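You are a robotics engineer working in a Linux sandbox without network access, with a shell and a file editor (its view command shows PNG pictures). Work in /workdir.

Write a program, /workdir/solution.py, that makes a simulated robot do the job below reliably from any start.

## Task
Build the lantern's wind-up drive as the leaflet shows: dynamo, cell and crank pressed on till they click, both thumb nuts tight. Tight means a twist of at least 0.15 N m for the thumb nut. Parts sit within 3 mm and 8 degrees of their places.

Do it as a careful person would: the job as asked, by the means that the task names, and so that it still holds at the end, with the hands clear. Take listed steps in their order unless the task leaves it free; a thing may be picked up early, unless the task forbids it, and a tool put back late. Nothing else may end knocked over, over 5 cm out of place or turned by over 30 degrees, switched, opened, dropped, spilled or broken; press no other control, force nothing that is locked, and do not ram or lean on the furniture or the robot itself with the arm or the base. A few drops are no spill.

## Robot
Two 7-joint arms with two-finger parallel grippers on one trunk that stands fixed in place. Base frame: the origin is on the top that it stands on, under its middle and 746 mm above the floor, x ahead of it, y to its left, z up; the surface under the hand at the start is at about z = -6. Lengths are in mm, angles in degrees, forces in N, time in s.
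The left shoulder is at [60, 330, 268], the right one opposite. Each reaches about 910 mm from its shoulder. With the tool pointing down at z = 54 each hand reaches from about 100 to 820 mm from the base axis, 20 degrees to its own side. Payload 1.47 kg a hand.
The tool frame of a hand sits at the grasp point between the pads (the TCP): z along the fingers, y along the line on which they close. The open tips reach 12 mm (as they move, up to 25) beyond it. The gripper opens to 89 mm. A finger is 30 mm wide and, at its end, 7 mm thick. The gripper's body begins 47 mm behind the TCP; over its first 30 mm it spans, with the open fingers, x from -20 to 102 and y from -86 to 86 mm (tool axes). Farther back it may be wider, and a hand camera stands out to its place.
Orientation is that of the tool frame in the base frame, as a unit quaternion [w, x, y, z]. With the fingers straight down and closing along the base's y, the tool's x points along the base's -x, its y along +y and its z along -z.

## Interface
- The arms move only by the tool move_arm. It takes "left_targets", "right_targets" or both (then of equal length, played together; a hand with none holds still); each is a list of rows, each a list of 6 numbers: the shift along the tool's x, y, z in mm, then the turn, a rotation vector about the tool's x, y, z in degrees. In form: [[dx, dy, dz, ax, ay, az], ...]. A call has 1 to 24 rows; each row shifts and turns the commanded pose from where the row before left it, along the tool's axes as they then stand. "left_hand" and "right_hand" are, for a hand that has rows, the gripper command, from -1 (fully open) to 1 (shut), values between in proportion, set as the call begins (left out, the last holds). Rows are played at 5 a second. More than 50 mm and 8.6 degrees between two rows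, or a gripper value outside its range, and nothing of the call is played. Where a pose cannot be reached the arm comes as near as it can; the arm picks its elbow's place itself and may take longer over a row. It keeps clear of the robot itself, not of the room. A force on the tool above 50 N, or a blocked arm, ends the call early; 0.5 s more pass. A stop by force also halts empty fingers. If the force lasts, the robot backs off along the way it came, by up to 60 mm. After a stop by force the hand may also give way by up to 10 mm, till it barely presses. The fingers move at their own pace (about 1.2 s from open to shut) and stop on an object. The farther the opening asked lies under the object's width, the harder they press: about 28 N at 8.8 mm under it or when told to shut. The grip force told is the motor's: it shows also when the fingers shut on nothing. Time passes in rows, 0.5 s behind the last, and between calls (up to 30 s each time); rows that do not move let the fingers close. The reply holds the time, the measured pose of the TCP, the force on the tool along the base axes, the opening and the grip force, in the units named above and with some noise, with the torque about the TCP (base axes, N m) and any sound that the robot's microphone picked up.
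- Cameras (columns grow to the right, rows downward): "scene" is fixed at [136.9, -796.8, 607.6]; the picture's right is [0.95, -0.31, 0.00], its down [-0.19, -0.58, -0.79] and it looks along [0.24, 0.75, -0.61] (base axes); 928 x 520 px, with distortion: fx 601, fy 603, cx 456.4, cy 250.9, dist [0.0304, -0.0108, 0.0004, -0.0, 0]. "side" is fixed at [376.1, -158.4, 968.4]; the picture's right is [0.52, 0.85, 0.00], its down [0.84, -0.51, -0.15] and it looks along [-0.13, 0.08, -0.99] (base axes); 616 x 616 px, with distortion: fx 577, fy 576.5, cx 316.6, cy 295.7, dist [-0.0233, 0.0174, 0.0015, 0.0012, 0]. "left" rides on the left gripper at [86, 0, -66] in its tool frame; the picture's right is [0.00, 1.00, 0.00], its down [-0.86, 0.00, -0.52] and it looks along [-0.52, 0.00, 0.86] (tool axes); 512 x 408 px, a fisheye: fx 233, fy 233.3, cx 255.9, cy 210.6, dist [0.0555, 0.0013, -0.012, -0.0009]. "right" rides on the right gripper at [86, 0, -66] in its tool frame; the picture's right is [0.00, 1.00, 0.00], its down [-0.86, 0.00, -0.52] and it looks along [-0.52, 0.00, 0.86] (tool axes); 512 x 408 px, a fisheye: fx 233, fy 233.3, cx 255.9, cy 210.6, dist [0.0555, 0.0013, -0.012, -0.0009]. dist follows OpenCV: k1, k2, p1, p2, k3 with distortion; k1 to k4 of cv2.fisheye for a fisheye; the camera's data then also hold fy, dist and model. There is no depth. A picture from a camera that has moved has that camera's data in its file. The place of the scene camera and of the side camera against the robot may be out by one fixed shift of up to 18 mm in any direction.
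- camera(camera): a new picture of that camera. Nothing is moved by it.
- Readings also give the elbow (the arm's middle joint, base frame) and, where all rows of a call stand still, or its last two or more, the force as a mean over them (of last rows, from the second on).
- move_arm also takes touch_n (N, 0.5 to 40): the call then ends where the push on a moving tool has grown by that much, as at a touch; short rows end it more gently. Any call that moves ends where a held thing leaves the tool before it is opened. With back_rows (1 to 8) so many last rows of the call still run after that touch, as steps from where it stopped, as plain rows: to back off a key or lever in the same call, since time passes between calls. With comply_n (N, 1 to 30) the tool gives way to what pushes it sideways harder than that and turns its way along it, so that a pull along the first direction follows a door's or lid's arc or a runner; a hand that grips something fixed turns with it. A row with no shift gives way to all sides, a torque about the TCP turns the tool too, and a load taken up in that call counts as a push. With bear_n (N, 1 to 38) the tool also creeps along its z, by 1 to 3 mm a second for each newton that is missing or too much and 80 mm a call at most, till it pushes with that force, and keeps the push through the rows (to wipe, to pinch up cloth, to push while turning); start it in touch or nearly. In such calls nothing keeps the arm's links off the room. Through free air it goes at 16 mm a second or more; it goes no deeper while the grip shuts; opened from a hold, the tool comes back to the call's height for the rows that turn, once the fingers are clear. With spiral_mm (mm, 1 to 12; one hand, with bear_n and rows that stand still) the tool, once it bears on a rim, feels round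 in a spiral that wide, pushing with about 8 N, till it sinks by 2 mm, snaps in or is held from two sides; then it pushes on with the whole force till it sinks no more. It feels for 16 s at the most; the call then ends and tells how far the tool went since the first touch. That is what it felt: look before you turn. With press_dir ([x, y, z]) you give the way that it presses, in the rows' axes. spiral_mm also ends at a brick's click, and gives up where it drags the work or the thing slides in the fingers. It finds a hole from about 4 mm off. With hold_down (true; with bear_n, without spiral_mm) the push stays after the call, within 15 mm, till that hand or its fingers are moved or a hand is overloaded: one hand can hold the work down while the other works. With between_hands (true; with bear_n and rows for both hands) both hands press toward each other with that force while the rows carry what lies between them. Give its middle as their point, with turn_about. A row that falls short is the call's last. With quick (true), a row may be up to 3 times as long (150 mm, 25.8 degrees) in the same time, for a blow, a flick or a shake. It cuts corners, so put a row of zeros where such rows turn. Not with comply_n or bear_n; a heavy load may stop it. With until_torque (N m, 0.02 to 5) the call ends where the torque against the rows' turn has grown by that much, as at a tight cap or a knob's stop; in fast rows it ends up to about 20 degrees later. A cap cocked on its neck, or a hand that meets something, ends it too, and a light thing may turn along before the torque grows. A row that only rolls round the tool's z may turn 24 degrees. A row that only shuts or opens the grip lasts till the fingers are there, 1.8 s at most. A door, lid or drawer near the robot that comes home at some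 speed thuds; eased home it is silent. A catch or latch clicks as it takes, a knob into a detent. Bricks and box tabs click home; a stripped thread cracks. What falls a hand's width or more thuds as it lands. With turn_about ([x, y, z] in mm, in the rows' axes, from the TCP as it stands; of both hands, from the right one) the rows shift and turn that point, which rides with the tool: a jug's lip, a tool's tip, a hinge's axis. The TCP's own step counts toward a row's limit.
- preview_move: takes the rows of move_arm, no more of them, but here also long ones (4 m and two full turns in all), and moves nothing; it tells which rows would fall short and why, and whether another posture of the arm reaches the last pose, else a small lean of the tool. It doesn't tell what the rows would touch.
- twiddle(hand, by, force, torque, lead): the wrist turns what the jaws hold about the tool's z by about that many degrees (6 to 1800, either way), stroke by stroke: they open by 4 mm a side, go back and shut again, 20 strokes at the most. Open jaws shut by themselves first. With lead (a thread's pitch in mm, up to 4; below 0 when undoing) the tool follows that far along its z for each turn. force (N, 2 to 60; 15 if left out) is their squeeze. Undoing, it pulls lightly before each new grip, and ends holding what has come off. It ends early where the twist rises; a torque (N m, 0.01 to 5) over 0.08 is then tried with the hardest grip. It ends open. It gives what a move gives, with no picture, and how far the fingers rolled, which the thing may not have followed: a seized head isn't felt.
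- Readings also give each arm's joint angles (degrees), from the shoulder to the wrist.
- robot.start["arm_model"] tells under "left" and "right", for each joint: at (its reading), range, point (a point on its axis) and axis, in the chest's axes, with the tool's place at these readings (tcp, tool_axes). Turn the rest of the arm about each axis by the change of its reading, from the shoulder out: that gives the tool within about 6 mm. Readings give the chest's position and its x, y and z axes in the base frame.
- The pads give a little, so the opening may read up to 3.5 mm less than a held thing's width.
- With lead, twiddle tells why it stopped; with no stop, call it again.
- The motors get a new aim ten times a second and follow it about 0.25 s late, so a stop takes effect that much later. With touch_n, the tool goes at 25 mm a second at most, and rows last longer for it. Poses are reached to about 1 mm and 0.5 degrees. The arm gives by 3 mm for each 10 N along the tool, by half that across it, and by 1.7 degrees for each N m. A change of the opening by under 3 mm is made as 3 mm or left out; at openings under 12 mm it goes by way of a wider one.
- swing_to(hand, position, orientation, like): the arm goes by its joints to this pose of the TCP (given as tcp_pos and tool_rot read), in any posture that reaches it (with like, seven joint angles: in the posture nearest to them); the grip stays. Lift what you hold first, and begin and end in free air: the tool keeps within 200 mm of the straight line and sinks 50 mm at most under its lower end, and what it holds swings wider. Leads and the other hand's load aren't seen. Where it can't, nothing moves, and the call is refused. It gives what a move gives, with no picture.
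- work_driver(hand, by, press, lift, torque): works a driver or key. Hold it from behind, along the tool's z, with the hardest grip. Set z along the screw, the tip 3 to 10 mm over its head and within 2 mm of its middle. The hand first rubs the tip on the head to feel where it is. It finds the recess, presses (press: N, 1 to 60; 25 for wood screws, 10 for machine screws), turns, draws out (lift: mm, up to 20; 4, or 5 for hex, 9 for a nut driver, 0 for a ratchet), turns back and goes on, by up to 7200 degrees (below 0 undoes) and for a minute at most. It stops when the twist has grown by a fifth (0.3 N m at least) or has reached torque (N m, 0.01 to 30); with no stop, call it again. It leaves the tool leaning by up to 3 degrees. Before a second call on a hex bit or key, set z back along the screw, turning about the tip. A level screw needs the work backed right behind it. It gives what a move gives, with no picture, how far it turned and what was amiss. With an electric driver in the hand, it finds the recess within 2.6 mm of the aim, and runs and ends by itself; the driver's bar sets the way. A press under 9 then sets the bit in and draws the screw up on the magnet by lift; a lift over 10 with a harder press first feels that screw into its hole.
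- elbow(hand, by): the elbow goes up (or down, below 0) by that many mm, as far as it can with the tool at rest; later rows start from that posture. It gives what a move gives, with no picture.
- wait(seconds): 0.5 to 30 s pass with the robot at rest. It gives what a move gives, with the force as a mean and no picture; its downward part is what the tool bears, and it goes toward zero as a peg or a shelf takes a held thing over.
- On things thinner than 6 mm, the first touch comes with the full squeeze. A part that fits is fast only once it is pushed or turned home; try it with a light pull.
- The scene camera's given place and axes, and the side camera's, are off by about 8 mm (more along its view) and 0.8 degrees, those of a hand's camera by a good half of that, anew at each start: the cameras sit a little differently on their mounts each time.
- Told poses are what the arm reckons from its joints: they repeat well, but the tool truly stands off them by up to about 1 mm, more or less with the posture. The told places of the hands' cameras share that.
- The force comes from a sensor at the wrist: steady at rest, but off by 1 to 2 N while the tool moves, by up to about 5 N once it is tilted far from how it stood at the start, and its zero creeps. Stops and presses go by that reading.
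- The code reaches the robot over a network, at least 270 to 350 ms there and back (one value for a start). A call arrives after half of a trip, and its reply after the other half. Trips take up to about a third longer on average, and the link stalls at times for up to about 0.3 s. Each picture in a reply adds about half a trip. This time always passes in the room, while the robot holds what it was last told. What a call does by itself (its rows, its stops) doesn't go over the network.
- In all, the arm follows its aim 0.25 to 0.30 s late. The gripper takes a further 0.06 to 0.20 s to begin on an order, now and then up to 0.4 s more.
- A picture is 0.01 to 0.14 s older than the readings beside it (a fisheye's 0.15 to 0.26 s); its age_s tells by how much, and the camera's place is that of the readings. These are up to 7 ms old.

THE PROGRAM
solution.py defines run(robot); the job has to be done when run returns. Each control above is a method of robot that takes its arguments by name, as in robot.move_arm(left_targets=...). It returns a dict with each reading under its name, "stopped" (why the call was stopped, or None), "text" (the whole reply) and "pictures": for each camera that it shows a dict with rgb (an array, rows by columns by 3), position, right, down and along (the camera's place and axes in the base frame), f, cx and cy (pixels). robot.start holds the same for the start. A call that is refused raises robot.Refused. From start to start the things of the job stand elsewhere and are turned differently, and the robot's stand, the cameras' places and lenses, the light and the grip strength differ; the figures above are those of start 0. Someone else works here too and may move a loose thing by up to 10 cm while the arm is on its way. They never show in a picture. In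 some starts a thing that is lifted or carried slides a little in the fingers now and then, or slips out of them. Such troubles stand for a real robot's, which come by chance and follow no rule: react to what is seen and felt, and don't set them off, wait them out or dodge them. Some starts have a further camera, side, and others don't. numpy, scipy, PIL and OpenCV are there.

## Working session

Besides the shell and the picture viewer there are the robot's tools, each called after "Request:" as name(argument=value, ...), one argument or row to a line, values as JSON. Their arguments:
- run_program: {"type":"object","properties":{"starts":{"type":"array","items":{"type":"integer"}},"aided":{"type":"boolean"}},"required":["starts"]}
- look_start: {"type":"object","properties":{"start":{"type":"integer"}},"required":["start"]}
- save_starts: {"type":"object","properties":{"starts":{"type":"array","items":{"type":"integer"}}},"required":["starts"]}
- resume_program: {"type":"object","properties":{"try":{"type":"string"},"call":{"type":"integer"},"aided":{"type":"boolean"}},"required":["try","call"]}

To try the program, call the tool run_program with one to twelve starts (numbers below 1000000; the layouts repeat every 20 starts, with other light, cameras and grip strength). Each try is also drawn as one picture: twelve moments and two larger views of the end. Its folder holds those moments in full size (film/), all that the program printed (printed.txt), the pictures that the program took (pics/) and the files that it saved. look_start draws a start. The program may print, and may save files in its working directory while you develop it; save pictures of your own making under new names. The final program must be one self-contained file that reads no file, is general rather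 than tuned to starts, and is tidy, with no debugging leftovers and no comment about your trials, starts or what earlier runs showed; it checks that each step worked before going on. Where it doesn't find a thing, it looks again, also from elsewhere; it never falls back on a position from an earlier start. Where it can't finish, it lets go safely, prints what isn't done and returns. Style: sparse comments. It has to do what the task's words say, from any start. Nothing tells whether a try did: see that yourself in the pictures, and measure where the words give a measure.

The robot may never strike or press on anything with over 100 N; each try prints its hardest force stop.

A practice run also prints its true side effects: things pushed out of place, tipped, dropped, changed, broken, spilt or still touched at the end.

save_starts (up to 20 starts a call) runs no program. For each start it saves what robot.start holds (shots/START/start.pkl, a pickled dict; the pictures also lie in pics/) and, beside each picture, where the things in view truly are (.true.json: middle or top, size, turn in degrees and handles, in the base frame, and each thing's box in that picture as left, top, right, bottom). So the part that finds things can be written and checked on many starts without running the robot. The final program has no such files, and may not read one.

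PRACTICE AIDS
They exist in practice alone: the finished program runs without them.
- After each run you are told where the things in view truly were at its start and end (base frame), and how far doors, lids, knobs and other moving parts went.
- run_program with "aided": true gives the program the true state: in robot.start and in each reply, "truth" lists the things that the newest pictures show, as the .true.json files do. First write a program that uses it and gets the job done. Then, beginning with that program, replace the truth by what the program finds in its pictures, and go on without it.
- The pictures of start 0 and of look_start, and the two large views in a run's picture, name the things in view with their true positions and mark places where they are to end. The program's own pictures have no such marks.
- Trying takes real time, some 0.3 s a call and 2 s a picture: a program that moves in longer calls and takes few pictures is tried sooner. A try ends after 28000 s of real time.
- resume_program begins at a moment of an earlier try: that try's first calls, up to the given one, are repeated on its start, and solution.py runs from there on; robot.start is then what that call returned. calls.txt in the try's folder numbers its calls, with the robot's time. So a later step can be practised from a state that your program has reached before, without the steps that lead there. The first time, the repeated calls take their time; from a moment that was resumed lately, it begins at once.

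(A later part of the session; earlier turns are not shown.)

```bash
cd /workdir && cat src/d_plan.py src/e_see.py
```

```text
# ---------------------------------------------------------------- free ways

CAMERA_AT = np.array([86.0, 0.0, -66.0])
TOOL_Z_IN_CAMERA = np.array([0.0, -0.52, 0.86])
HEADROOM = 42.0


def finger_boxes(opening):
    half, tip, boxes = opening / 2, tip_reach(opening), []
    for x, y0, y1, z0, z1 in ((15, 0, 7, -40, 0), (10, 0, 11, -40, -14), (15, 0, 22, -55, -32), (15, 0, 42, -95, -47)):
        boxes += [(-x, x, half + y0, half + y1, tip + z0, tip + z1), (-x, x, -half - y1, -half - y0, tip + z0, tip + z1)]
    return boxes


@functools.lru_cache(maxsize=None)
def hand_shape(*openings):
    body = [(-28, 31, -54, 54, -85, -44), (-38, 38, -54, 54, -150, -85), (-54, -30, -18, 18, -150, -77),
            (66, 106, -20, 20, -95, -47), (20, 80, -10, 10, -150, -70)]
    shape = Shape([(0, 0, 40, -190, -125), (0, 0, 52, -290, -170)], body + sum(map(finger_boxes, openings), []))
    shape.corners = shape.surface(45.0)
    return shape


def arm_balls(chain, q):
    """The column, the shoulder, the links and the wrist as spheres (x, y, z, r)."""
    T, at, _ = chain.forward(q)
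    runs = ((at[0] * [1, 1, 0], at[0] * [1, 1, 0.45], 3, 66), (at[0] * [1, 1, 0.75], at[0], 2, 84),
            (at[0], at[3], 5, 62), (at[3], at[4], 6, 52), (at[4], apply(T, WRIST), 2, 50))
    return T, np.vstack([np.c_[np.linspace(a, b, n), np.full(n, r)] for a, b, n, r in runs])


MAST = np.array([(0, 0, z, r) for z, r in ((10, 56), (45, 56), (75, 50))] + [(-30, 0, z, 35) for z in range(120, 700, 50)])
OTHER_ARM_BERTH = np.outer([0, 0, 5, 25, 42], [0, 0, 0, 1])


def ball_gap(a, b):
    return (norm(a[:, None, :3] - b[None, :, :3]) - a[:, None, 3] - b[None, :, 3]).min()


class Space:
    """What a hand has to keep clear of."""

    def __init__(self, board, frame, points):
        self.board, self.points = board, points
        self.to_board, self.to_frame, self.to_leaflet = inv(board), inv(frame), inv(board @ LEAFLET_PLACE)

    def tree(self):
        return cKDTree(self.points)

    def height(self, P):
        Q = apply(self.to_board, P)
        return np.min([BOARD.distance(Q), Q[..., 2] + BOARD_DEPTH, FRAME_FLOOR.distance(apply(self.to_frame, P))], 0)

    def room(self, P, most):
        """Distance from the ground, or from a thing that is nearer than most."""
        return np.minimum(self.height(P), self.tree.query(P, distance_upper_bound=most)[0])

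    def leaflet_gap(self, P):
        P = apply(self.to_leaflet, P)
        P[..., 1] = np.minimum(P[..., 1], 0)
        return LEAFLET.distance(P) - 4 - 12 * ramp(P[..., 2], 40, 300)

    def gap(self, shape, outline, T):
        """Least distance of a shape from the things, and from the ground."""
        P = apply(inv(T), self.points)
        P = P[((P > outline.min(0) - 20) & (P < outline.max(0) + 20)).all(1)]
        outline = apply(T, outline)
        things = shape.distance(P).min() if len(P) else 20.0
        return min(things, 20.0, self.leaflet_gap(outline).min()), self.height(outline).min()

    def hand_gap(self, T, *openings):
        shape = hand_shape(*(int(round(w)) for w in openings))
        return self.gap(shape, shape.corners, T)


class Mover:
    def __init__(self, robot):
        readings = dict(robot.start)
        self.robot, self.sounds = robot, []
        self.arms = {name: Arm(robot, name, readings, self.sounds) for name in HANDS}

    def other(self, arm):
        return self.arms[HANDS[arm.name == "left"]]

    def body_gap(self, arm, q, space):
        T, balls = arm_balls(arm.chain, q)
        corners = apply(T, hand_shape(60).corners)
        hand = np.c_[corners, np.zeros(len(corners))]
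        moving = np.vstack([hand, balls[-5:]])
        fixed = np.vstack([balls[:5], balls[:5] * [1, -1, 1, 1] + OTHER_ARM_BERTH, MAST])
        links = balls[7:]
        room = np.minimum(space.leaflet_gap(links[:, :3]), space.height(links[:, :3]) - 30) - links[:, 3] - 15
        return min(ball_gap(moving, fixed), ball_gap(hand, balls[5:13]), room.min())

    def strain(self, arm, q, space):
        """How awkward a posture is; inf if it cannot be had."""
        margin = arm.chain.margin(q)
        gap = self.body_gap(arm, q, space) if margin.min() > 2 and q[5] > 5 else -1
        if gap < 0:
            return np.inf
        tight = np.maximum(1 - margin / [15, 15, 15, 10, 10, 15, 25], 0) ** 2
        straight = max(1 - q[5] / 25, 0) + max(1 - (q[3] - 25) / 25, 0)
        return 3 * tight.sum() + 4 * max(1 - gap / 35, 0) ** 2 + 3 * straight + abs(q[4]) / 150

    def posture(self, arm, poses, space):
        """The joints at the first pose, and the worst strain on the way through the others: (strain, joints)."""
        first = arm.chain.posture(poses[0]) if norm(apply(poses[0], WRIST) - arm.shoulder) < 725 else None
        q, worst = first, 0.0
        for T in poses:
            q = None if q is None else arm.chain.solve(T, q)
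            worst = np.inf if q is None else max(worst, self.strain(arm, q, space))
            if np.isinf(worst):
                return worst, None
        return worst, first

    def path_gaps(self, arm, T, space):
        """Least distance of the hand and its load from the things, and from the ground."""
        gaps = space.hand_gap(T, arm.opening)
        if arm.load:
            kind = arm.load.thing.kind
            gaps = np.minimum(gaps, space.gap(kind.shape, kind.points, T @ arm.load.held))
        return np.array(gaps)

    def perches(self, arm, T, q, space):
        """Clear places straight above T: (height, pose, joints)."""
        found = []
        for up in range(0, 280, 20):
            above = shift(0, 0, up) @ T
            q, (things, ground) = arm.chain.solve(above, q), self.path_gaps(arm, above, space)
            if q is None or found and (things < 1 or self.body_gap(arm, q, space) < -15):
                break
            if things > 9 and ground > HEADROOM:
                found.append((up, above, q))
        return found

    def crossing(self, arm, qa, qb, space):
        """Tool poses between two postures, or None if the way is not free."""
        poses = []
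        for q in np.linspace(qa, qb, int(np.abs((qb - qa) / [2, 2, 2, 2, 4, 4, 6]).max()) + 2)[1:]:
            poses.append(arm.chain.forward(q)[0])
            if self.body_gap(arm, q, space) < -15 or (self.path_gaps(arm, poses[-1], space) < [9, HEADROOM - 4]).any():
                return None
        return poses

    def routes(self, arm, goal, q, space):
        """Tool poses up, across and down to the goal: the lowest ways first, then ways by a drawn-in posture."""
        starts, ends = self.perches(arm, arm.pose, arm.joints, space), self.perches(arm, goal, q, space)
        pairs = sorted(itertools.product(starts, ends), key=lambda p: p[0][0] + p[1][0] + 0.3 * abs(p[0][1] - p[1][1])[2, 3])
        found = [-np.inf]
        for (a, A, qa), (b, _, qb) in pairs:
            across = a + b > found[-1] + 60 and len(found) < 3 and self.crossing(arm, qa, qb, space)
            if across:
                found.append(a + b)
                yield [A, *across, goal]
        middle = (arm.joints + q) / 2
        for roll, swing, (back, fold) in itertools.product((middle[6], q[6], arm.joints[6]), (np.clip(middle[0], -50, 50), 0),
                                                           ((-25, 145), (-45, 160))):
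            hub = np.array([swing, back, 0, fold, 0, 180 - back - fold, roll])
            there, onward = (next(([T, *way] for _, T, joints in perches[::2]
                                   if (way := self.crossing(arm, joints, hub, space))), None) for perches in (starts, ends))
            if there and onward:
                yield [*there, *onward[-2::-1], goal]

    def travel(self, arm, goal, space, q=None, then=()):
        """Go to the goal if the robot agrees that it, and the poses to follow, can be reached."""
        q = self.posture(arm, [goal], space)[1] if q is None else q
        for poses in itertools.islice(self.routes(arm, goal, q, space), 3) if q is not None else ():
            if arm.can_follow(poses + [*then, shift(0, 0, 30) @ goal]):
                return arm.reach(poses)
        raise NoWay(f"no free way for the {arm.name} arm")

    def park(self, arm, space):
        side = np.sign(arm.shoulder[1])
        if side * arm.pose[1, 3] < 540 or arm.pose[2, 3] < 250:
            self.travel(arm, shift(290, side * 560, 270) @ turn(Z, side * 135) @ DOWN, space)

    def go(self, arm, goal, space, q=None, then=()):
        self.park(self.other(arm), space)
        self.travel(arm, goal, space, q, then)

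    def back_off(self, arm, space):
        """Lift the hand into free air, round whatever part of the robot is over it."""
        arm.aim = arm.pose
        lift = shift(0, 0, max(space.board[2, 3] + 190 - arm.aim[2, 3], 0))
        for far, way in [(0, 0), *itertools.product((25, 60, 120), (0, 45, -45, 90, -90, 180))]:
            aside = shift(far * (turn(Z, way)[:3, 0] + 0.2 * Z)) @ arm.aim
            if (not far or self.path_gaps(arm, aside, space).min() > 3) and arm.can_follow([aside, lift @ aside]):
                arm.follow([aside, lift @ aside], 12.0)
                break
        if abs(arm.joints[2]) > 25:
            arm.call("elbow", hand=arm.name, by=200)

    def view_poses(self, arm, point, size, seen, solids, wanted):
        """Upright tool poses whose camera sees the point, the most telling first."""
        tilt, way, far, yaw = np.array(list(itertools.product(
            np.radians([12, 28, 42]), np.radians(np.arange(0, 360, 30)), (135, 175, 240), np.arange(0, 360, 30)))).T
        far = far * max(size / 40, 1)
        back = np.stack([np.sin(tilt) * np.cos(way), np.sin(tilt) * np.sin(way), np.cos(tilt)], 1)
        yaw = yaw + heading(-arm.pose[:3, 0])
        ahead = np.stack([np.cos(np.radians(yaw)), np.sin(np.radians(yaw)), 0 * yaw], 1)
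        tcp = point + back * far[:, None] + ahead * CAMERA_AT[0] + Z * CAMERA_AT[2]
        half = np.degrees(size / far)
        pitch = np.degrees(np.arctan2(-(back * ahead).sum(1), back[:, 2]))
        aside = np.degrees(np.arcsin(np.abs(np.cross(back, ahead)[:, 2])))
        top = np.where(aside + half < arm.opening / 5, 60, 40)
        cost = far / 60 + aside / 40 + norm(tcp - arm.pose[:3, 3]) / 400 + np.abs(wrap(yaw - yaw[0])) / 150
        cost += 3 * np.maximum(1 - (norm(tcp[:, :2] - arm.shoulder[:2]) - 200) / 60, 0)
        cost += 100 * ((pitch + half > top) | (pitch - half < -14 + aside ** 2 / 120))
        cost += np.abs(tilt - 0.5) * 2 if size < 60 else 4 * tilt
        for eye in seen:
            cost += 4 * np.maximum(1 - np.degrees(np.arccos(np.minimum(back @ unit(eye - point), 1))) / 45, 0)
        if wanted is not None:
            cost += 6 * (0.7 - back @ wanted)
        for shape, T in solids:
            cost += 5 * (np.abs(shape.hits(apply(inv(T), point), back @ T[:3, :3], 3.0) - 130) < 125)
        return [(cost[i], shift(tcp[i]) @ turn(Z, yaw[i]) @ DOWN) for i in np.argsort(cost)[:600] if cost[i] < 50]

    def go_see(self, arm, point, size, space, seen=(), solids=(), wanted=None):
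        found = []
        for cost, T in self.view_poses(arm, point, size, seen, solids, wanted):
            if len(found) > 7 and cost > min(f[0] for f in found):
                break
            if (self.path_gaps(arm, T, space) > [14, HEADROOM - 4]).all():
                strain, q = self.posture(arm, [T], space)
                if q is not None:
                    found.append((cost + strain + abs(q[6] - arm.joints[6]) / 200, T, q))
        for _, T, q in sorted(found, key=lambda f: f[0])[:8]:
            with contextlib.suppress(NoWay):
                return self.go(arm, T, space, q)
        raise NoWay(f"the {arm.name} camera cannot get there")


# ---------------------------------------------------------------- seeing

def edge_maps(img, slack, rough=0.0):
    """How near each pixel lies to a clear edge, for eight directions of the edge's normal."""
    uv = np.stack(np.meshgrid(np.arange(img.shape[1]), np.arange(img.shape[0])), -1).astype(np.float32)
    img = cv2.GaussianBlur(img, (0, 0), 0.6 + rough)
    dx, dy = (cv2.Sobel(img, -1, *d) / 8 * (1 + rough / 2) for d in ((1, 0), (0, 1)))
    ways = [np.array([np.cos(a), np.sin(a)], np.float32) for a in np.arange(8) * np.pi / 8]
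    slopes, maps = [norm(dx * a + dy * b) for a, b in ways], []
    for k, (way, slope) in enumerate(zip(ways, slopes)):
        faint = 1.5 + 0.025 * img.mean(-1) + 1.5 * slopes[k - 4]
        crest = np.maximum(slope - 0.5 * np.maximum(*(sample(slope, uv + s * (3 + rough) * way) for s in (-1, 1))), 0)
        crest *= (slope >= sample(slope, uv + way)) & (slope >= sample(slope, uv - way))
        clear = crest ** 2 / (crest ** 2 + faint ** 2)
        wide = [cv2.warpAffine(clear, np.c_[np.eye(2), np.round(s * slack * way)], clear.shape[::-1]) * np.exp(-s * s)
                for s in np.linspace(-1.5, 1.5, 2 * int(1.5 * slack) + 3)]
        maps.append(cv2.GaussianBlur(np.max(wide, 0), (0, 0), 0.7))
    return maps


def edge_layers(normals):
    return np.round(np.arctan2(normals[..., 1], normals[..., 0]) * 8 / np.pi).astype(int) % 8


class Camera:
    """A hand camera: its lens, how it truly sits on its mount, and the board's colour as it sees it."""

    def __init__(self, pic):
        self.lens, self.fix = Lens(pic), np.eye(4)
        self.board_tint = np.array([-0.05, -0.05])


class View:
    def __init__(self, pic, camera, tool, opening):
        self.camera, self.lens, self.told, self.tool = camera, camera.lens, told_pose(pic), tool
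        self.img = cv2.GaussianBlur(pic["rgb"].astype(np.float32), (0, 0), 0.6)
        self.solids = [(seen_hand(round(opening)), tool)]

    @property
    def pose(self):
        return self.told @ self.camera.fix

    @property
    def eye(self):
        return self.pose[:3, 3]

    def project(self, P):
        return self.lens.project(apply(inv(self.pose), P))

    def scale(self, point):
        return self.lens.f[0] / norm(point - self.eye)

    def sees(self, P, solids=(), margin=1.0):
        uv, eye = self.project(P), self.eye
        size = np.array(self.lens.size[::-1])
        ok = (np.abs(uv - size / 2) < size / 2 - 5).all(-1) & (norm(uv - self.lens.c) < 0.48 * size[0])
        for shape, T in self.solids + list(solids):
            ok[ok] = shape.hits(apply(inv(T), eye), (P[ok] - eye) @ T[:3, :3], margin) > 1
        return ok

    def outline(self, shape, T, step, solids=()):
        """Visible edge points of a shape, with their pixels and normals."""
        P, along = shape.edges(apply(inv(T), self.eye), step)
        ok = self.sees(apply(T, P), solids)
        P, along = P[ok], along[ok]
        uv = self.project(apply(T, P))
        return P, uv, unit(self.project(apply(T, P + 0.1 * along)) - uv)[:, ::-1] * [1, -1]

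    def snap(self, uv, normals, reach, rough=0.0):
        """Offset along each normal to the likeliest edge within reach, and how clear that edge is."""
        pad = np.ceil(reach + 1.5 + 2 * rough)
        s = np.arange(-pad, pad + 0.1, 0.5)
        line = uv[:, None] + s[:, None] * normals[:, None]
        side = normals[:, None, ::-1] * [1, -1]
        taps = [sample(self.img, line + k * side) for k in np.linspace(-1, 1, 5) * (1 + 1.3 * rough)]
        profile, sideways = np.mean(taps, 0), (taps[-1] - taps[0]) / (2 + 2.6 * rough)
        if rough:
            profile = ndimage.gaussian_filter1d(profile, 2 * rough, axis=1)
        slope, s = norm(profile[:, 2:] - profile[:, :-2]) * (1 + rough / 2), s[2:-2]
        a, b, c = slope[:, :-2], slope[:, 1:-1], slope[:, 2:]
        faint = 2.0 + 0.03 * profile[:, 2:-2].mean(-1) + 1.5 * norm(sideways[:, 2:-2])
        clear = b * b / (b * b + faint * faint) * ((b >= a) & (b > c) & (np.abs(s) <= reach + 0.25))
        pick = np.arange(len(uv)), (clear * np.exp(-(s / reach) ** 2)).argmax(1)
        return s[pick[1]] + 0.25 * (a - c)[pick] / np.minimum((a - 2 * b + c)[pick], -1e-3), clear[pick]

    def colours(self, uv):
        """Red/green and blue/green log ratios against the board's, and brightness."""
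        rgb = sample(self.img, uv) + 2
        tint = np.log(rgb[..., ::2] / rgb[..., 1:2]) - self.camera.board_tint
        return tint[..., 0], tint[..., 1], rgb.mean(-1)

    def ambient(self):
        return cv2.medianBlur(self.img.mean(-1).astype(np.uint8), 151).astype(np.float32) + 1

    def edges(self):
        return np.pad(edge_maps(self.img, 1.6), ((0, 0), (1, 1), (1, 1)))

    def votes(self, shape, T, poses, solids=()):
        """For each pose near T, how many of the shape's edge points then lie on edges."""
        P, _, normals = self.outline(shape, T, 1.5, solids)
        some = slice(None, None, len(P) // 250 + 1)
        uv = self.project(P[some] @ poses[:, :3, :3].transpose(0, 2, 1) + poses[:, None, :3, 3])
        u, v = np.moveaxis(np.clip(np.round(uv).astype(int), -1, self.lens.size[::-1]) + 1, -1, 0)
        return self.edges[edge_layers(normals[some]), v, u].sum(1)

    def paint(self, name, uv):
        """How much each pixel looks like the paint, from -1 to 1."""
        red, blue, light = self.colours(uv)
        shade = light / (sample(self.ambient, uv) + 1)
        gold = ramp(-blue, 0.18, 0.3) * ramp(red, 0, 0.08) * ramp(red, 0.5, 0.4)
        green = ramp(-red, 0.05, 0.16) * ramp(-blue, 0.02, 0.1)
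        grey = ramp(red, 0.015, 0.04) * ramp(red, 0.14, 0.09) * ramp(blue, -0.08, -0.03) * ramp(blue, 0.12, 0.08)
        return 2 * {
            "yellow": np.maximum(gold, 0.5 * ramp(light, 215, 235)),
            "brass": np.maximum(gold, 0.5 * ramp(light, 215, 235)),
            "green": green,
            "blue": ramp(blue - red, 0.07, 0.17) * ramp(blue, 0.03, 0.1),
            "white": grey * ramp(shade, 0.4, 1.0),
            "black": (0.35 + 0.65 * grey) * ramp(shade, 0.95, 0.6) * (1 - gold),
            "steel": (0.5 + 0.15 * grey) * (1 - np.maximum(gold, green)),
        }[name] - 1


@functools.lru_cache(maxsize=None)
def seen_hand(opening):
    return Shape(boxes=[(-24, 33, -56, 56, -90, -44)] + finger_boxes(opening))


def fit_edges(views, shape, poses, spread, reaches, solids=(), rough=0.0, step=1.5):
    """Find the small vector x, about `spread` in size, for which the shape at poses(x) lies on the views' edges."""
    x, prior = np.zeros(len(spread)), np.diag(1 / np.square(spread))
    to_camera = [inv(view.pose) for view in views]
    for reach in reaches:
        found, weights = [], []
        for view, T in zip(views, poses(x)):
            P, uv, normals = view.outline(shape, T, step, solids)
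            offset, clear = view.snap(uv, normals, reach, rough * view.scale(T[:3, 3]))
            found.append((P, uv + np.clip(offset, -reach, reach)[:, None] * normals, normals))
            weights.append(clear)

        def misses(x):
            return np.concatenate([((view.lens.project(apply(C @ T, P)) - uv) * normals).sum(1)
                                   for view, C, T, (P, uv, normals) in zip(views, to_camera, poses(x), found)])

        miss, dx = misses(x), 0 * x
        J = np.stack([(misses(x + 0.01 * e) - miss) / 0.01 for e in np.eye(len(x))], 1)
        for soft in (0.8, 0.5, 0.35, 0.3, 0.3):
            JW = J.T * np.concatenate(weights) / (1 + ((miss + J @ dx) / (soft * reach)) ** 2) ** 1.5
            dx = -np.linalg.solve(JW @ J + prior * reach, JW @ miss + prior @ x * reach)
        x = x + dx
    return x


def edge_score(view, shape, T, solids=(), rough=0.0):
    """How many edge points show in the view, and their share that lies on an edge."""
    _, uv, normals = view.outline(shape, T, 1.5, solids)
    scale = view.scale(T[:3, 3])
    offset, clear = view.snap(uv, normals, 2.0 + rough, rough * scale)
    return len(uv), (clear * np.exp(-(offset / (0.5 + scale * (0.4 + 0.4 * rough))) ** 2)).sum() / max(len(uv), 1)


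def slid(T, x):
    return shift(x[0], x[1], x[2]) @ T @ turn(Z, x[3])


def mean_score(views, shape, T, solids=(), rough=0.0):
    counts, scores = np.transpose([edge_score(view, shape, T, solids, rough) for view in views])
    return counts @ scores / max(counts.sum(), 1)


def likely_slides(views, shape, T, solids, reach, step=1.25, yaws=(0,), count=3):
    """The best few distinct poses of the shape slid and turned on its level."""
    axis = np.arange(-reach, reach + 0.1, step)
    moves = np.array(list(itertools.product(yaws, axis, axis)))
    poses = np.repeat([about(T[:3, 3], turn(Z, yaw)) @ T for yaw in yaws], len(axis) ** 2, 0)
    poses[:, :2, 3] += moves[:, 1:]
    votes = sum(view.votes(shape, T, poses, solids) for view in views)
    for _ in range(count):
        best = votes.argmax()
        votes[norm(moves - moves[best]) < 2 * step] = 0
        yield poses[best]


def find_level(views, shape, T, solids=(), riders=(), reach=10.0, yaw=5.0):
    """Follow a shape that may have slid a little, with the riders (in its axes) on it: (score, pose)."""
    def hiding(pose):
        return [*solids, *((rider, pose @ place) for rider, place in riders)]

    fits = []
    for guess in (T, *likely_slides(views, shape, T, hiding(T), reach, reach / 8, np.linspace(-yaw, yaw, 15))):
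        pose = slid(guess, fit_edges(views, shape, lambda x: [slid(guess, x)] * len(views), [5, 5, 0.01, 3],
                                     (4, 2.5, 1.5, 1.5), hiding(guess), step=2.0))
        fits.append((mean_score(views, shape, pose, hiding(pose)), pose))
    return max(fits, key=lambda fit: fit[0])


def spot_frame(view):
    """Rough poses of what looks like the frame's red base."""
    cell = 3.0
    xs, ys = np.arange(100, 700, cell), np.arange(-500, 500, cell)
    P = np.stack(np.meshgrid(xs, ys, [8.0]), -1).reshape(-1, 3)
    red, blue, _ = view.colours(view.project(P))
    mask = ((red > 0.5) & (blue > -0.45 * red) & view.sees(P)).reshape(len(ys), len(xs)).astype(np.uint8)
    for bridge in (3, 25):
        whole = cv2.morphologyEx(mask, cv2.MORPH_CLOSE, np.ones((bridge, bridge)))
        whole = cv2.morphologyEx(whole, cv2.MORPH_OPEN, np.ones((13, 13)))
        for contour in cv2.findContours(whole, cv2.RETR_EXTERNAL, cv2.CHAIN_APPROX_SIMPLE)[0]:
            (i, j), (a, b), yaw = cv2.minAreaRect(contour)
            if 185 < max(a, b) * cell < 240 and 85 < min(a, b) * cell < 120 and cv2.contourArea(contour) > 0.7 * a * b:
                yield shift(xs[0] + i * cell, ys[0] + j * cell, 2) @ turn(Z, (yaw + 90 * (b > a)) % 180 - 180)


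def calibrate(views, frame):
    """Settle the mount of the views' camera and the frame's pose together."""
    camera = views[0].camera

    def mount(x):
        return shift(x[4:7]) @ spin(x[7:10])

    def poses(x):
        return [view.pose @ inv(view.pose @ mount(x)) @ slid(frame, x) for view in views]

    for reaches in ((16, 14, 12, 10, 8, 8, 6, 6, 4, 4), (3, 2, 2, 1.5, 1.5)):
        x = fit_edges(views, FRAME, poses, [10, 10, 10, 3] + [5] * 3 + [0.5] * 3, reaches, step=3.0)
        camera.fix, frame = camera.fix @ mount(x), slid(frame, x)
    return frame


def balance(view, frame):
    """Take the camera's colour cast from the board round the frame."""
    P = apply(frame, list(itertools.product(range(-240, 241, 10), range(-110, 111, 10), [0])))
    red, blue, _ = view.colours(view.project(P[view.sees(P, [(FRAME, frame)])]))
    view.camera.board_tint = view.camera.board_tint + [np.median(red), np.median(blue)]
```

```bash
cd /workdir && cat src/f_find.py src/g_scene.py
```

```text
# ---------------------------------------------------------------- finding parts

class Patch:
    """Maps of a view around a point: edges in eight directions, then the paints of a kind."""

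    def __init__(self, view, kind, centre, reach, slack):
        self.view, self.kind, self.centre = view, kind, centre
        self.ring = apply(align(Z, centre - view.eye), [turn(Z, a)[:3, 0] for a in np.arange(16) * 22.5]) * (kind.radius + 3)
        scale = view.scale(centre)
        half = int(1.25 * scale * (kind.radius + 1.8 * reach)) + 6
        self.corner, self.size = np.round(view.project(centre)) - half, 2 * half + 1
        uv = np.stack(np.meshgrid(np.arange(self.size), np.arange(self.size)), -1).astype(np.float32)
        maps = edge_maps(sample(view.img, uv + self.corner), slack * scale, kind.rough * scale)
        self.maps = np.array(maps + [view.paint(name, uv + self.corner) for name in kind.paints], np.float32).ravel()

    def index(self, uv):
        return np.round(uv).astype(int) @ [1, self.size]

    def scores(self, T, offsets, solids):
        """Edge and paint agreement of the kind at T, for each shift of T."""
        view, kind = self.view, self.kind
        moves = self.index(view.project(self.centre + offsets) - view.project(self.centre))

        def total(layers, uv):
            at = self.index(uv - self.corner) + layers * self.size ** 2
            return self.maps.take(at[:, None] + moves, mode="clip").sum(0)

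        _, uv, normals = view.outline(kind.shape, T, kind.radius / 8, solids)
        edges = (total(edge_layers(normals), uv) - 0.1 * len(uv)) / 60
        P, pieces, area = kind.faces(apply(inv(T), view.eye))
        shown = view.sees(apply(T, P), solids)
        inside = total(8 + pieces[shown], view.project(apply(T, P[shown]))) * area / kind.area
        ring = self.ring + apply(T, kind.middle)
        ring = ring[view.sees(ring, solids) & (kind.colour != "steel")]
        outside = (total(8 + kind.paints.index(kind.colour), view.project(ring)) + len(ring)) / 32
        return edges + 0.6 * (inside - outside)


def nudged(kind, T, x):
    return shift(x[:3]) @ about(apply(T, kind.middle), spin(x[3:6])) @ T


def fit_part(views, kind, T, solids, spread=(4, 4, 4, 15, 15, 15), reaches=(4, 3, 2, 1.5)):
    """Each view may stand a little off its told place."""
    def poses(x):
        pose = nudged(kind, T, x)
        return [shift(own) @ pose for own in x[6:].reshape(-1, 3)]

    spread = list(spread) + [0.1] * 3 * len(views)
    return nudged(kind, T, fit_edges(views, kind.shape, poses, spread, reaches, solids, kind.rough))


def match_part(views, kind, centre, solids, space, reach=10.0):
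    """The pose of the kind near the centre that suits all views best: (score, pose)."""
    def unsupported(T):
        low = space.room(apply(T, kind.points[::3]), 18).min()
        return 0.05 * max(-low - 3, 0) + 0.02 * np.clip(low - 8, 0, 10) + 0.15 * (T[2, 2] < -0.6)

    slack = max(2.0, reach / 6)
    axis = np.arange(-reach, reach + 0.1, slack)
    offsets = np.array([o for o in itertools.product(axis, repeat=3) if norm(o) < 1.2 * reach])
    patches = [Patch(view, kind, centre, reach, slack) for view in views]
    rough = []
    for R in kind.attitudes:
        T = shift(centre) @ R @ shift(-kind.middle)
        score = np.mean([patch.scores(T, offsets, solids) for patch in patches], 0)
        T = shift(offsets[score.argmax()]) @ T
        rough.append((score.max() - unsupported(T), T))
    patches = [Patch(view, kind, centre, reach, 0.8) for view in views]
    fits = [fit_part(views, kind, T, solids) for _, T in sorted(rough, key=lambda r: -r[0])[:8]]
    return max(((np.mean([patch.scores(T, np.zeros((1, 3)), solids) for patch in patches]) - unsupported(T), T)
                for T in fits), key=lambda f: f[0])


def match_outline(views, kind, T, solids):
    """The pose near T of a part that has no paint to know it by: (score, pose)."""
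    yaws = (0,) if kind.round and T[2, 2] > 0.9 else np.linspace(-7, 7, 15)
    fits = [fit_part(views, kind, guess, solids, (3, 3, 1, 1, 1, 3))
            for guess in (T, *likely_slides(views, kind.shape, T, solids, 10, yaws=yaws))]
    return max(((mean_score(views, kind.shape, pose, solids), pose) for pose in fits), key=lambda fit: fit[0])


def painted_places(views, kind, space, solids, decoys):
    """Places on the ground or on things where several views agree on the kind's paint, the clearest first."""
    cell, most = 4.0, {DYNAMO: 30, NUT: 20, CELL: 20}.get(kind, 13)
    grid = np.meshgrid(np.arange(-480, 481, cell), np.arange(-360, 250, cell), np.arange(0, 90, 9.0))
    grid = apply(space.board, np.stack(grid, -1))
    near = (space.room(grid, most) < most) & (space.leaflet_gap(grid) > -3)
    P = grid[near]
    votes = np.array([np.maximum(view.paint(kind.colour, view.project(P)), 0) for view in views])
    shown = np.tile(votes.max(0) > 0.05, (len(views), 1))
    for view, ok in zip(views, shown):
        feet = view.eye + (P[ok] - view.eye) * (space.board[2, 3] - view.eye[2]) / (P[ok] - view.eye)[:, 2:]
        ok[ok] = view.sees(P[ok], solids, 0.0) & view.sees(feet, decoys, 5.0)
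    heat, blur = np.zeros(near.shape), (4.5 if kind.colour == "brass" else 0.33 * kind.radius) / cell
    heat[near] = (votes * shown).sum(0) / (shown.sum(0) + 1)
    heat = ndimage.gaussian_filter(heat, (blur, blur, 0))
    heat -= ndimage.gaussian_filter(heat, (4 * blur, 4 * blur, 0))
    while heat.max() > 0.09:
        best = grid[np.unravel_index(heat.argmax(), heat.shape)]
        heat[norm((grid - best)[..., :2]) < kind.radius + 8] = 0
        yield best


def telling_views(views, point, solids, count=4):
    """A few near views that see the point from different sides."""
    ring = point + 10 * np.array([X, Y, -X, -Y, Z])
    left, chosen = [view for view in views if view.sees(ring, solids).sum() > 3], []
    while left and len(chosen) < count:
        chosen.append(max(left, key=lambda view: view.scale(point) * min(
            [35] + [angle(view.eye - point, other.eye - point) for other in chosen])))
        left.remove(chosen[-1])
    return chosen


def capped(views, T):
    """The cell's pose, turned end for end if its silver cap shows at the other end."""
    disc, wrong = np.array(list(itertools.product((-3, 0, 3), (-3, 0, 3), [0]))), 0
    for view, end in itertools.product(views, (0, 1)):
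        P, side = apply(T, disc + end * CELL.height * Z), 2 * end - 1
        wrong += side * max(side * unit(view.eye - P[4]) @ T[:3, 2] - 0.15, 0) * view.paint("green", view.project(P)).mean()
    return T @ about(CELL.middle, turn(X, 180)) if wrong > 0 else T


def fit_held(view, kind, held):
    """Where a part now sits between the pads, in tool axes."""
    x = fit_edges([view], kind.shape, lambda x: [view.tool @ shift(x) @ held], (0.3, 0.3, 0.03), (3, 2, 1.5, 1.5), (),
                  kind.rough, 1.0)
    return shift(x) @ held


# ---------------------------------------------------------------- what stands where

LOOSE = (YELLOW, BLUE, WHITE, CELL, NUT, NUT, DYNAMO, CRANK)
LOOKALIKES = ({"yellow", "brass"}, {"white", "steel", "black"})
STATIONS = ((80, 60), (250, 40), (250, -140), (80, -190))
FAR_STATIONS = ((380, -50), (330, 170), (220, -260), (0, -270), (0, -80))
FRAME_POINTS, HOLDER_POINTS = FRAME.surface(3.0), HOLDERS.surface(4.0)


class Thing:
    def __init__(self, kind, pose):
        self.kind, self.pose, self.seat = kind, pose, None

    @property
    def centre(self):
        return apply(self.pose, self.kind.middle)

    @property
    def solid(self):
        return self.kind.shape, self.pose

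    @property
    def tilt(self):
        return angle(self.pose[:3, 2], Z)


class Scene(Mover):
    def __init__(self, robot):
        super().__init__(robot)
        self.cameras = {name: Camera(robot.start["pictures"][name]) for name in HANDS}
        self.frame = self.board = None
        self.things, self.levels, self.duds, self.strictness = [], {}, [], 1.0
        feet = [arm.shoulder for arm in self.arms.values()]
        self.body = Shape([(x, y, 66, -20, 400) for x, y, _ in feet] + [(0, 0, 52, -20, 90), (0, 0, 62, -20, 8)],
                          [(x - 90, x + 82, y - 82, y + 82, -20, 8) for x, y, _ in feet])
        self.body_points = Shape(boxes=self.body.boxes).surface(6.0)

    def fixtures(self):
        return [(HOLDERS, self.board), (LEAFLET, self.board @ LEAFLET_PLACE), (self.body, np.eye(4))]

    def solids(self, but=None):
        return [(FRAME, self.frame), *self.fixtures(), *(thing.solid for thing in self.things if thing is not but)]

    def space(self, but=None):
        points = [apply(thing.pose, thing.kind.points) for thing in self.things if thing is not but]
        fixed = [apply(self.frame, FRAME_POINTS), apply(self.board, HOLDER_POINTS), self.body_points]
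        return Space(self.board, self.frame, np.vstack(points + fixed))

    def set_frame(self, frame):
        for thing in self.things:
            if thing.seat:
                thing.pose = frame @ inv(self.frame) @ thing.pose
        self.frame = frame

    def use(self, arm):
        """Take heights as this arm reckons them."""
        lift = shift(0, 0, self.levels[arm.name] - self.board[2, 3])
        self.frame, self.board = lift @ self.frame, lift @ self.board
        for thing in self.things:
            thing.pose = lift @ thing.pose

    def arms_for(self, point):
        def bother(arm):
            far = norm(point[:2] - arm.shoulder[:2])
            return far + 5 * max(230 - far, 0) + 0.2 * norm(arm.pose[:3, 3] - point)
        return sorted(self.arms.values(), key=bother)

    def snap(self, arm):
        pic = self.robot.camera(camera=arm.name)["pictures"][arm.name]
        self.robot.keep(self, arm, pic)  #dbg
        return View(pic, self.cameras[arm.name], arm.pose, arm.opening)

    def look(self, arm, point, size, views=(), wanted=None, at=None):
        self.go_see(arm, point, size, self.space(), [view.eye for view in views], self.solids(at), wanted)
        return self.snap(arm)

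    def frame_in(self, view):
        for guess in spot_frame(view):
            frame = slid(guess, fit_edges([view], FRAME, lambda x: [slid(guess, x)], [10, 10, 10, 5], (8, 6, 4, 3, 2, 1.5),
                                          step=2.5))
            if edge_score(view, FRAME, frame)[1] > 0.27 * self.strictness:
                return frame
        return None

    def overviews(self):
        for arm in self.arms.values():
            yield View(self.robot.start["pictures"][arm.name], self.cameras[arm.name], arm.pose, arm.opening)
        afar = shift(2000, 0, 100)
        open_air = Space(afar, afar, np.zeros((0, 3)))
        for x, y in itertools.product((330, 470), (0, -200, 200)):
            arm = self.arms["left" if y > 0 else "right"]
            with contextlib.suppress(NoWay):
                self.go(arm, shift(x, y, 310) @ DOWN, open_air)
            yield self.snap(arm)

    def find_frame(self):
        for view in self.overviews():
            self.frame = self.board = self.frame_in(view)
            if self.frame is not None:
                return
        raise Unseen("the frame is not to be seen")

    def side_of(self, arm):
        return 1 if arm.name == "right" else -1

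    def calibrate(self, arm):
        """Circle the frame to learn how the camera sits on the hand."""
        side, views = self.side_of(arm), []
        for far, yaw, lean, ahead in ((320, 10, 0, 22), (190, 10, -20, 25), (170, 10, 20, 15), (190, 90, 0, 20),
                                      (190, 150, 0, 25)):
            T = turn(Z, heading(self.frame[:, 1]) - side * yaw) @ turn(Y, lean) @ DOWN
            eye = apply(self.frame, [0, 0, 30]) - (T @ turn(Y, -ahead))[:3, 2] * far
            with contextlib.suppress(NoWay):
                self.go(arm, placed(T, eye) @ shift(-CAMERA_AT), self.space())
                views.append(self.snap(arm))
        guess = next((frame for frame in map(self.frame_in, views) if frame is not None), None)
        if guess is None or len(views) < 3:
            raise Unseen(f"the {arm.name} camera cannot be checked against the frame")
        self.frame = calibrate(views, guess)
        self.levels[arm.name] = self.frame[2, 3]
        balance(views[0], self.frame)
        self.robot.note('calib', arm.name, self.frame[:3, 3], heading(self.frame[:, 0]), views[0].camera.fix[:3, 3], [edge_score(v, FRAME, self.frame)[1] for v in views])  #dbg

    def feel_level(self, arm):
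        """Touch the frame's floor: it fixes the camera's height better than pictures do."""
        spot = apply(self.frame, [10, -31, FLOOR + tip_reach(0)])
        T = shift(spot) @ turn(Z, heading(self.frame[:, 1]) + self.side_of(arm) * 90) @ DOWN
        arm.grip(0)
        self.go(arm, shift(0, 0, 8) @ T, self.space())
        touched = arm.follow([shift(0, 0, -4) @ T], 0.6, touch_n=3)
        arm.rest()
        error = arm.pose[2, 3] - spot[2]
        self.robot.note('level', arm.name, touched is not None, error)  #dbg
        arm.rise(40)
        if touched and abs(error) < 3.5:
            camera = self.cameras[arm.name]
            camera.fix = shift(-error * TOOL_Z_IN_CAMERA) @ camera.fix
            self.levels[arm.name] += error

    def set_board(self, board):
        self.board = placed(board, [*board[:2, 3], self.frame[2, 3]])
        self.things = [Thing(kind, self.board @ shift(place)) for kind, place in STOCK]

    def survey(self):
        self.find_frame()
        self.set_board(self.frame)
        views = []
        for arm in self.arms.values():
            self.calibrate(arm)
            self.set_board(self.frame if norm(self.frame[:2, 3] - self.board[:2, 3]) < 18 else self.board)
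            for x, y in STATIONS:
                with contextlib.suppress(NoWay):
                    views.append(self.look(arm, apply(self.board, [self.side_of(arm) * x, y, 0]), 90))
            self.feel_level(arm)
            self.use(arm)
        score, board = find_level(views, STOCKED_HOLDERS, self.board, [(FRAME, self.frame)], reach=14, yaw=3)
        self.robot.note('board', score, (inv(self.board) @ board)[:3, 3], heading((inv(self.board) @ board)[:, 0]))  #dbg
        self.set_board(board if score > 0.2 else self.board)
        self.identify(views)

    def missing(self):
        kinds = list(LOOSE)
        for thing in self.things:
            if thing.kind in kinds:
                kinds.remove(thing.kind)
        return kinds

    def convincing(self, kind):
        return self.strictness * {DYNAMO: 0.2, CRANK: 0.25, CELL: 0.35, AXLE: 0.3, PLATE: 0.3}.get(kind, 0.42)

    def candidates(self, views, kind):
        """Poses in which the views may show a part of the kind: (score, pose)."""
        space, solids = self.space(), self.solids()
        alike = next((paints for paints in LOOKALIKES if kind.colour in paints), {kind.colour})
        decoys = self.fixtures() + [thing.solid for thing in self.things if alike & set(thing.kind.paints)]
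        for place in itertools.islice(painted_places(views, kind, space, solids, decoys), 6):
            near = telling_views(views, place, solids)
            if len(near) > 1 and sum(dud.kind is kind and norm(dud.centre - place) < 20 for dud in self.duds) < 2:
                yield match_part(near, kind, place, solids, space, 15.0)

    def identify(self, views):
        for kind in self.missing():
            best = (0.6 * self.convincing(kind), None)
            for match in self.candidates(views, kind):
                best = max(best, match, key=lambda m: m[0])
                if best[0] > self.convincing(kind):
                    break
            self.robot.note('identify', kind.name, best[0], best[1] is not None and (apply(best[1], kind.middle), angle(best[1][:3, 2], Z)))  #dbg
            if best[1] is not None:
                self.things.append(Thing(kind, self.rested(kind, best[1])))

    def forget(self, thing):
        self.things.remove(thing)
        self.duds.append(thing)

    def loose(self, kind):
        return [thing for thing in self.things if thing.kind is kind and not thing.seat]

    def search(self, kind, near):
        """Look about, from near outwards, until a loose part of the kind shows."""
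        places = apply(self.board, [(side * x, y, 0) for x, y in STATIONS + FAR_STATIONS for side in (-1, 1)])
        near, views = np.array([*near[:2], self.board[2, 3]]), []
        for place in [near, near, near, *sorted(places, key=lambda place: norm(place - near))]:
            arm = self.arms_for(place)[0]
            self.use(arm)
            with contextlib.suppress(NoWay):
                self.open_to(arm, FULL_OPEN)
                views.append(self.look(arm, place, 80, views[-2:]))
                if len(views) % 3 == 0:
                    self.identify(views[-9:])
            if self.loose(kind):
                return
        self.duds.clear()
        raise Unseen(f"no {kind.name} is to be seen")

    def open_to(self, arm, opening):
        if abs(arm.opening - opening) < 1.5:
            return
        space, sweep = self.space(), np.linspace(arm.opening, opening, 7)
        arm.rise(next((up for up in range(0, 120, 10) if min(space.hand_gap(shift(0, 0, up) @ arm.pose, *sweep)) > 5), 120))
        arm.grip(opening)

    def rested(self, kind, T):
        """The pose with what is left of a tilt taken out, if no step of the ground could cause it."""
        centre = apply(T, kind.middle)
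        if kind in (NUT, AXLE, PLATE) and T[2, 2] < 0:
            T = T @ about(kind.middle, turn(X, 180))
        axis = T[:3, 2]
        if angle(axis, Z) < (1.5 if kind in (AXLE, PLATE) else 150 / kind.radius):
            T = about(centre, align(axis, Z)) @ T
            low = self.space().height(apply(T, kind.points)).min()
            return shift(0, 0, -0.6 * low * (abs(low) < 2.5)) @ T
        if kind.round and abs(angle(axis, Z) - 90) < min(280 / kind.height, 10):
            return about(centre, align(axis, axis * [1, 1, 0])) @ T
        return T

    def inspect(self, arm, thing):
        """Fix a loose part's pose from close by; forget the part if it is not there."""
        kind, views = thing.kind, []
        level = unit(thing.pose[:3, 2] * [1, 1, 0])
        self.use(arm)
        self.open_to(arm, max(arm.opening, 30))
        for wanted in (level, None, -level) if kind is CELL and 45 < thing.tilt < 135 else (None,) * 3:
            views.append(self.look(arm, thing.centre, min(kind.radius, 45), views, wanted, thing))
        solids = self.solids(thing)
        if kind.colour == "steel":
            score, T = match_outline(views, kind, thing.pose, solids)
        else:
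            score, T = match_part(views, kind, thing.centre, solids, self.space(thing))
        self.robot.note('inspect', kind.name, score, apply(T, kind.middle), angle(T[:3, 2], Z), apply(T, kind.middle) - thing.centre, self.space().height(apply(T, kind.points)).min())  #dbg
        if score < self.convincing(kind):
            self.forget(thing)
            raise Trouble(f"the {kind.name} is not where it was")
        thing.pose = self.rested(kind, capped(views, T) if kind is CELL else T)

    def track_frame(self, view, guesses=()):
        seated = [thing for thing in self.things if thing.seat]
        shape = COVERED_FRAME if any(thing.kind is PLATE for thing in seated) else FRAME
        riders = [(thing.kind.shape, inv(self.frame) @ thing.pose) for thing in seated if thing.kind is not PLATE]
        others = [thing.solid for thing in self.things if not thing.seat]
        score, frame = max((find_level([view], shape, placed(T, [*T[:2, 3], self.frame[2, 3]]), others, riders)
                            for T in (self.frame, *guesses)), key=lambda fit: fit[0])
        self.robot.note('frame', score, (inv(self.frame) @ frame)[:2, 3], heading((inv(self.frame) @ frame)[:, 0]))  #dbg
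        if score < 0.28 * self.strictness:
            raise Unseen("the frame is not where it was")
        self.set_frame(frame)

    def refind_frame(self, arm):
        views = []
        self.use(arm)
        self.open_to(arm, FULL_OPEN)
        for _ in range(4):
            views.append(self.look(arm, self.frame[:3, 3], 80, views))
            with contextlib.suppress(Unseen):
                return self.track_frame(views[-1], spot_frame(views[-1]))
        raise Unseen("the frame is not to be seen")
```

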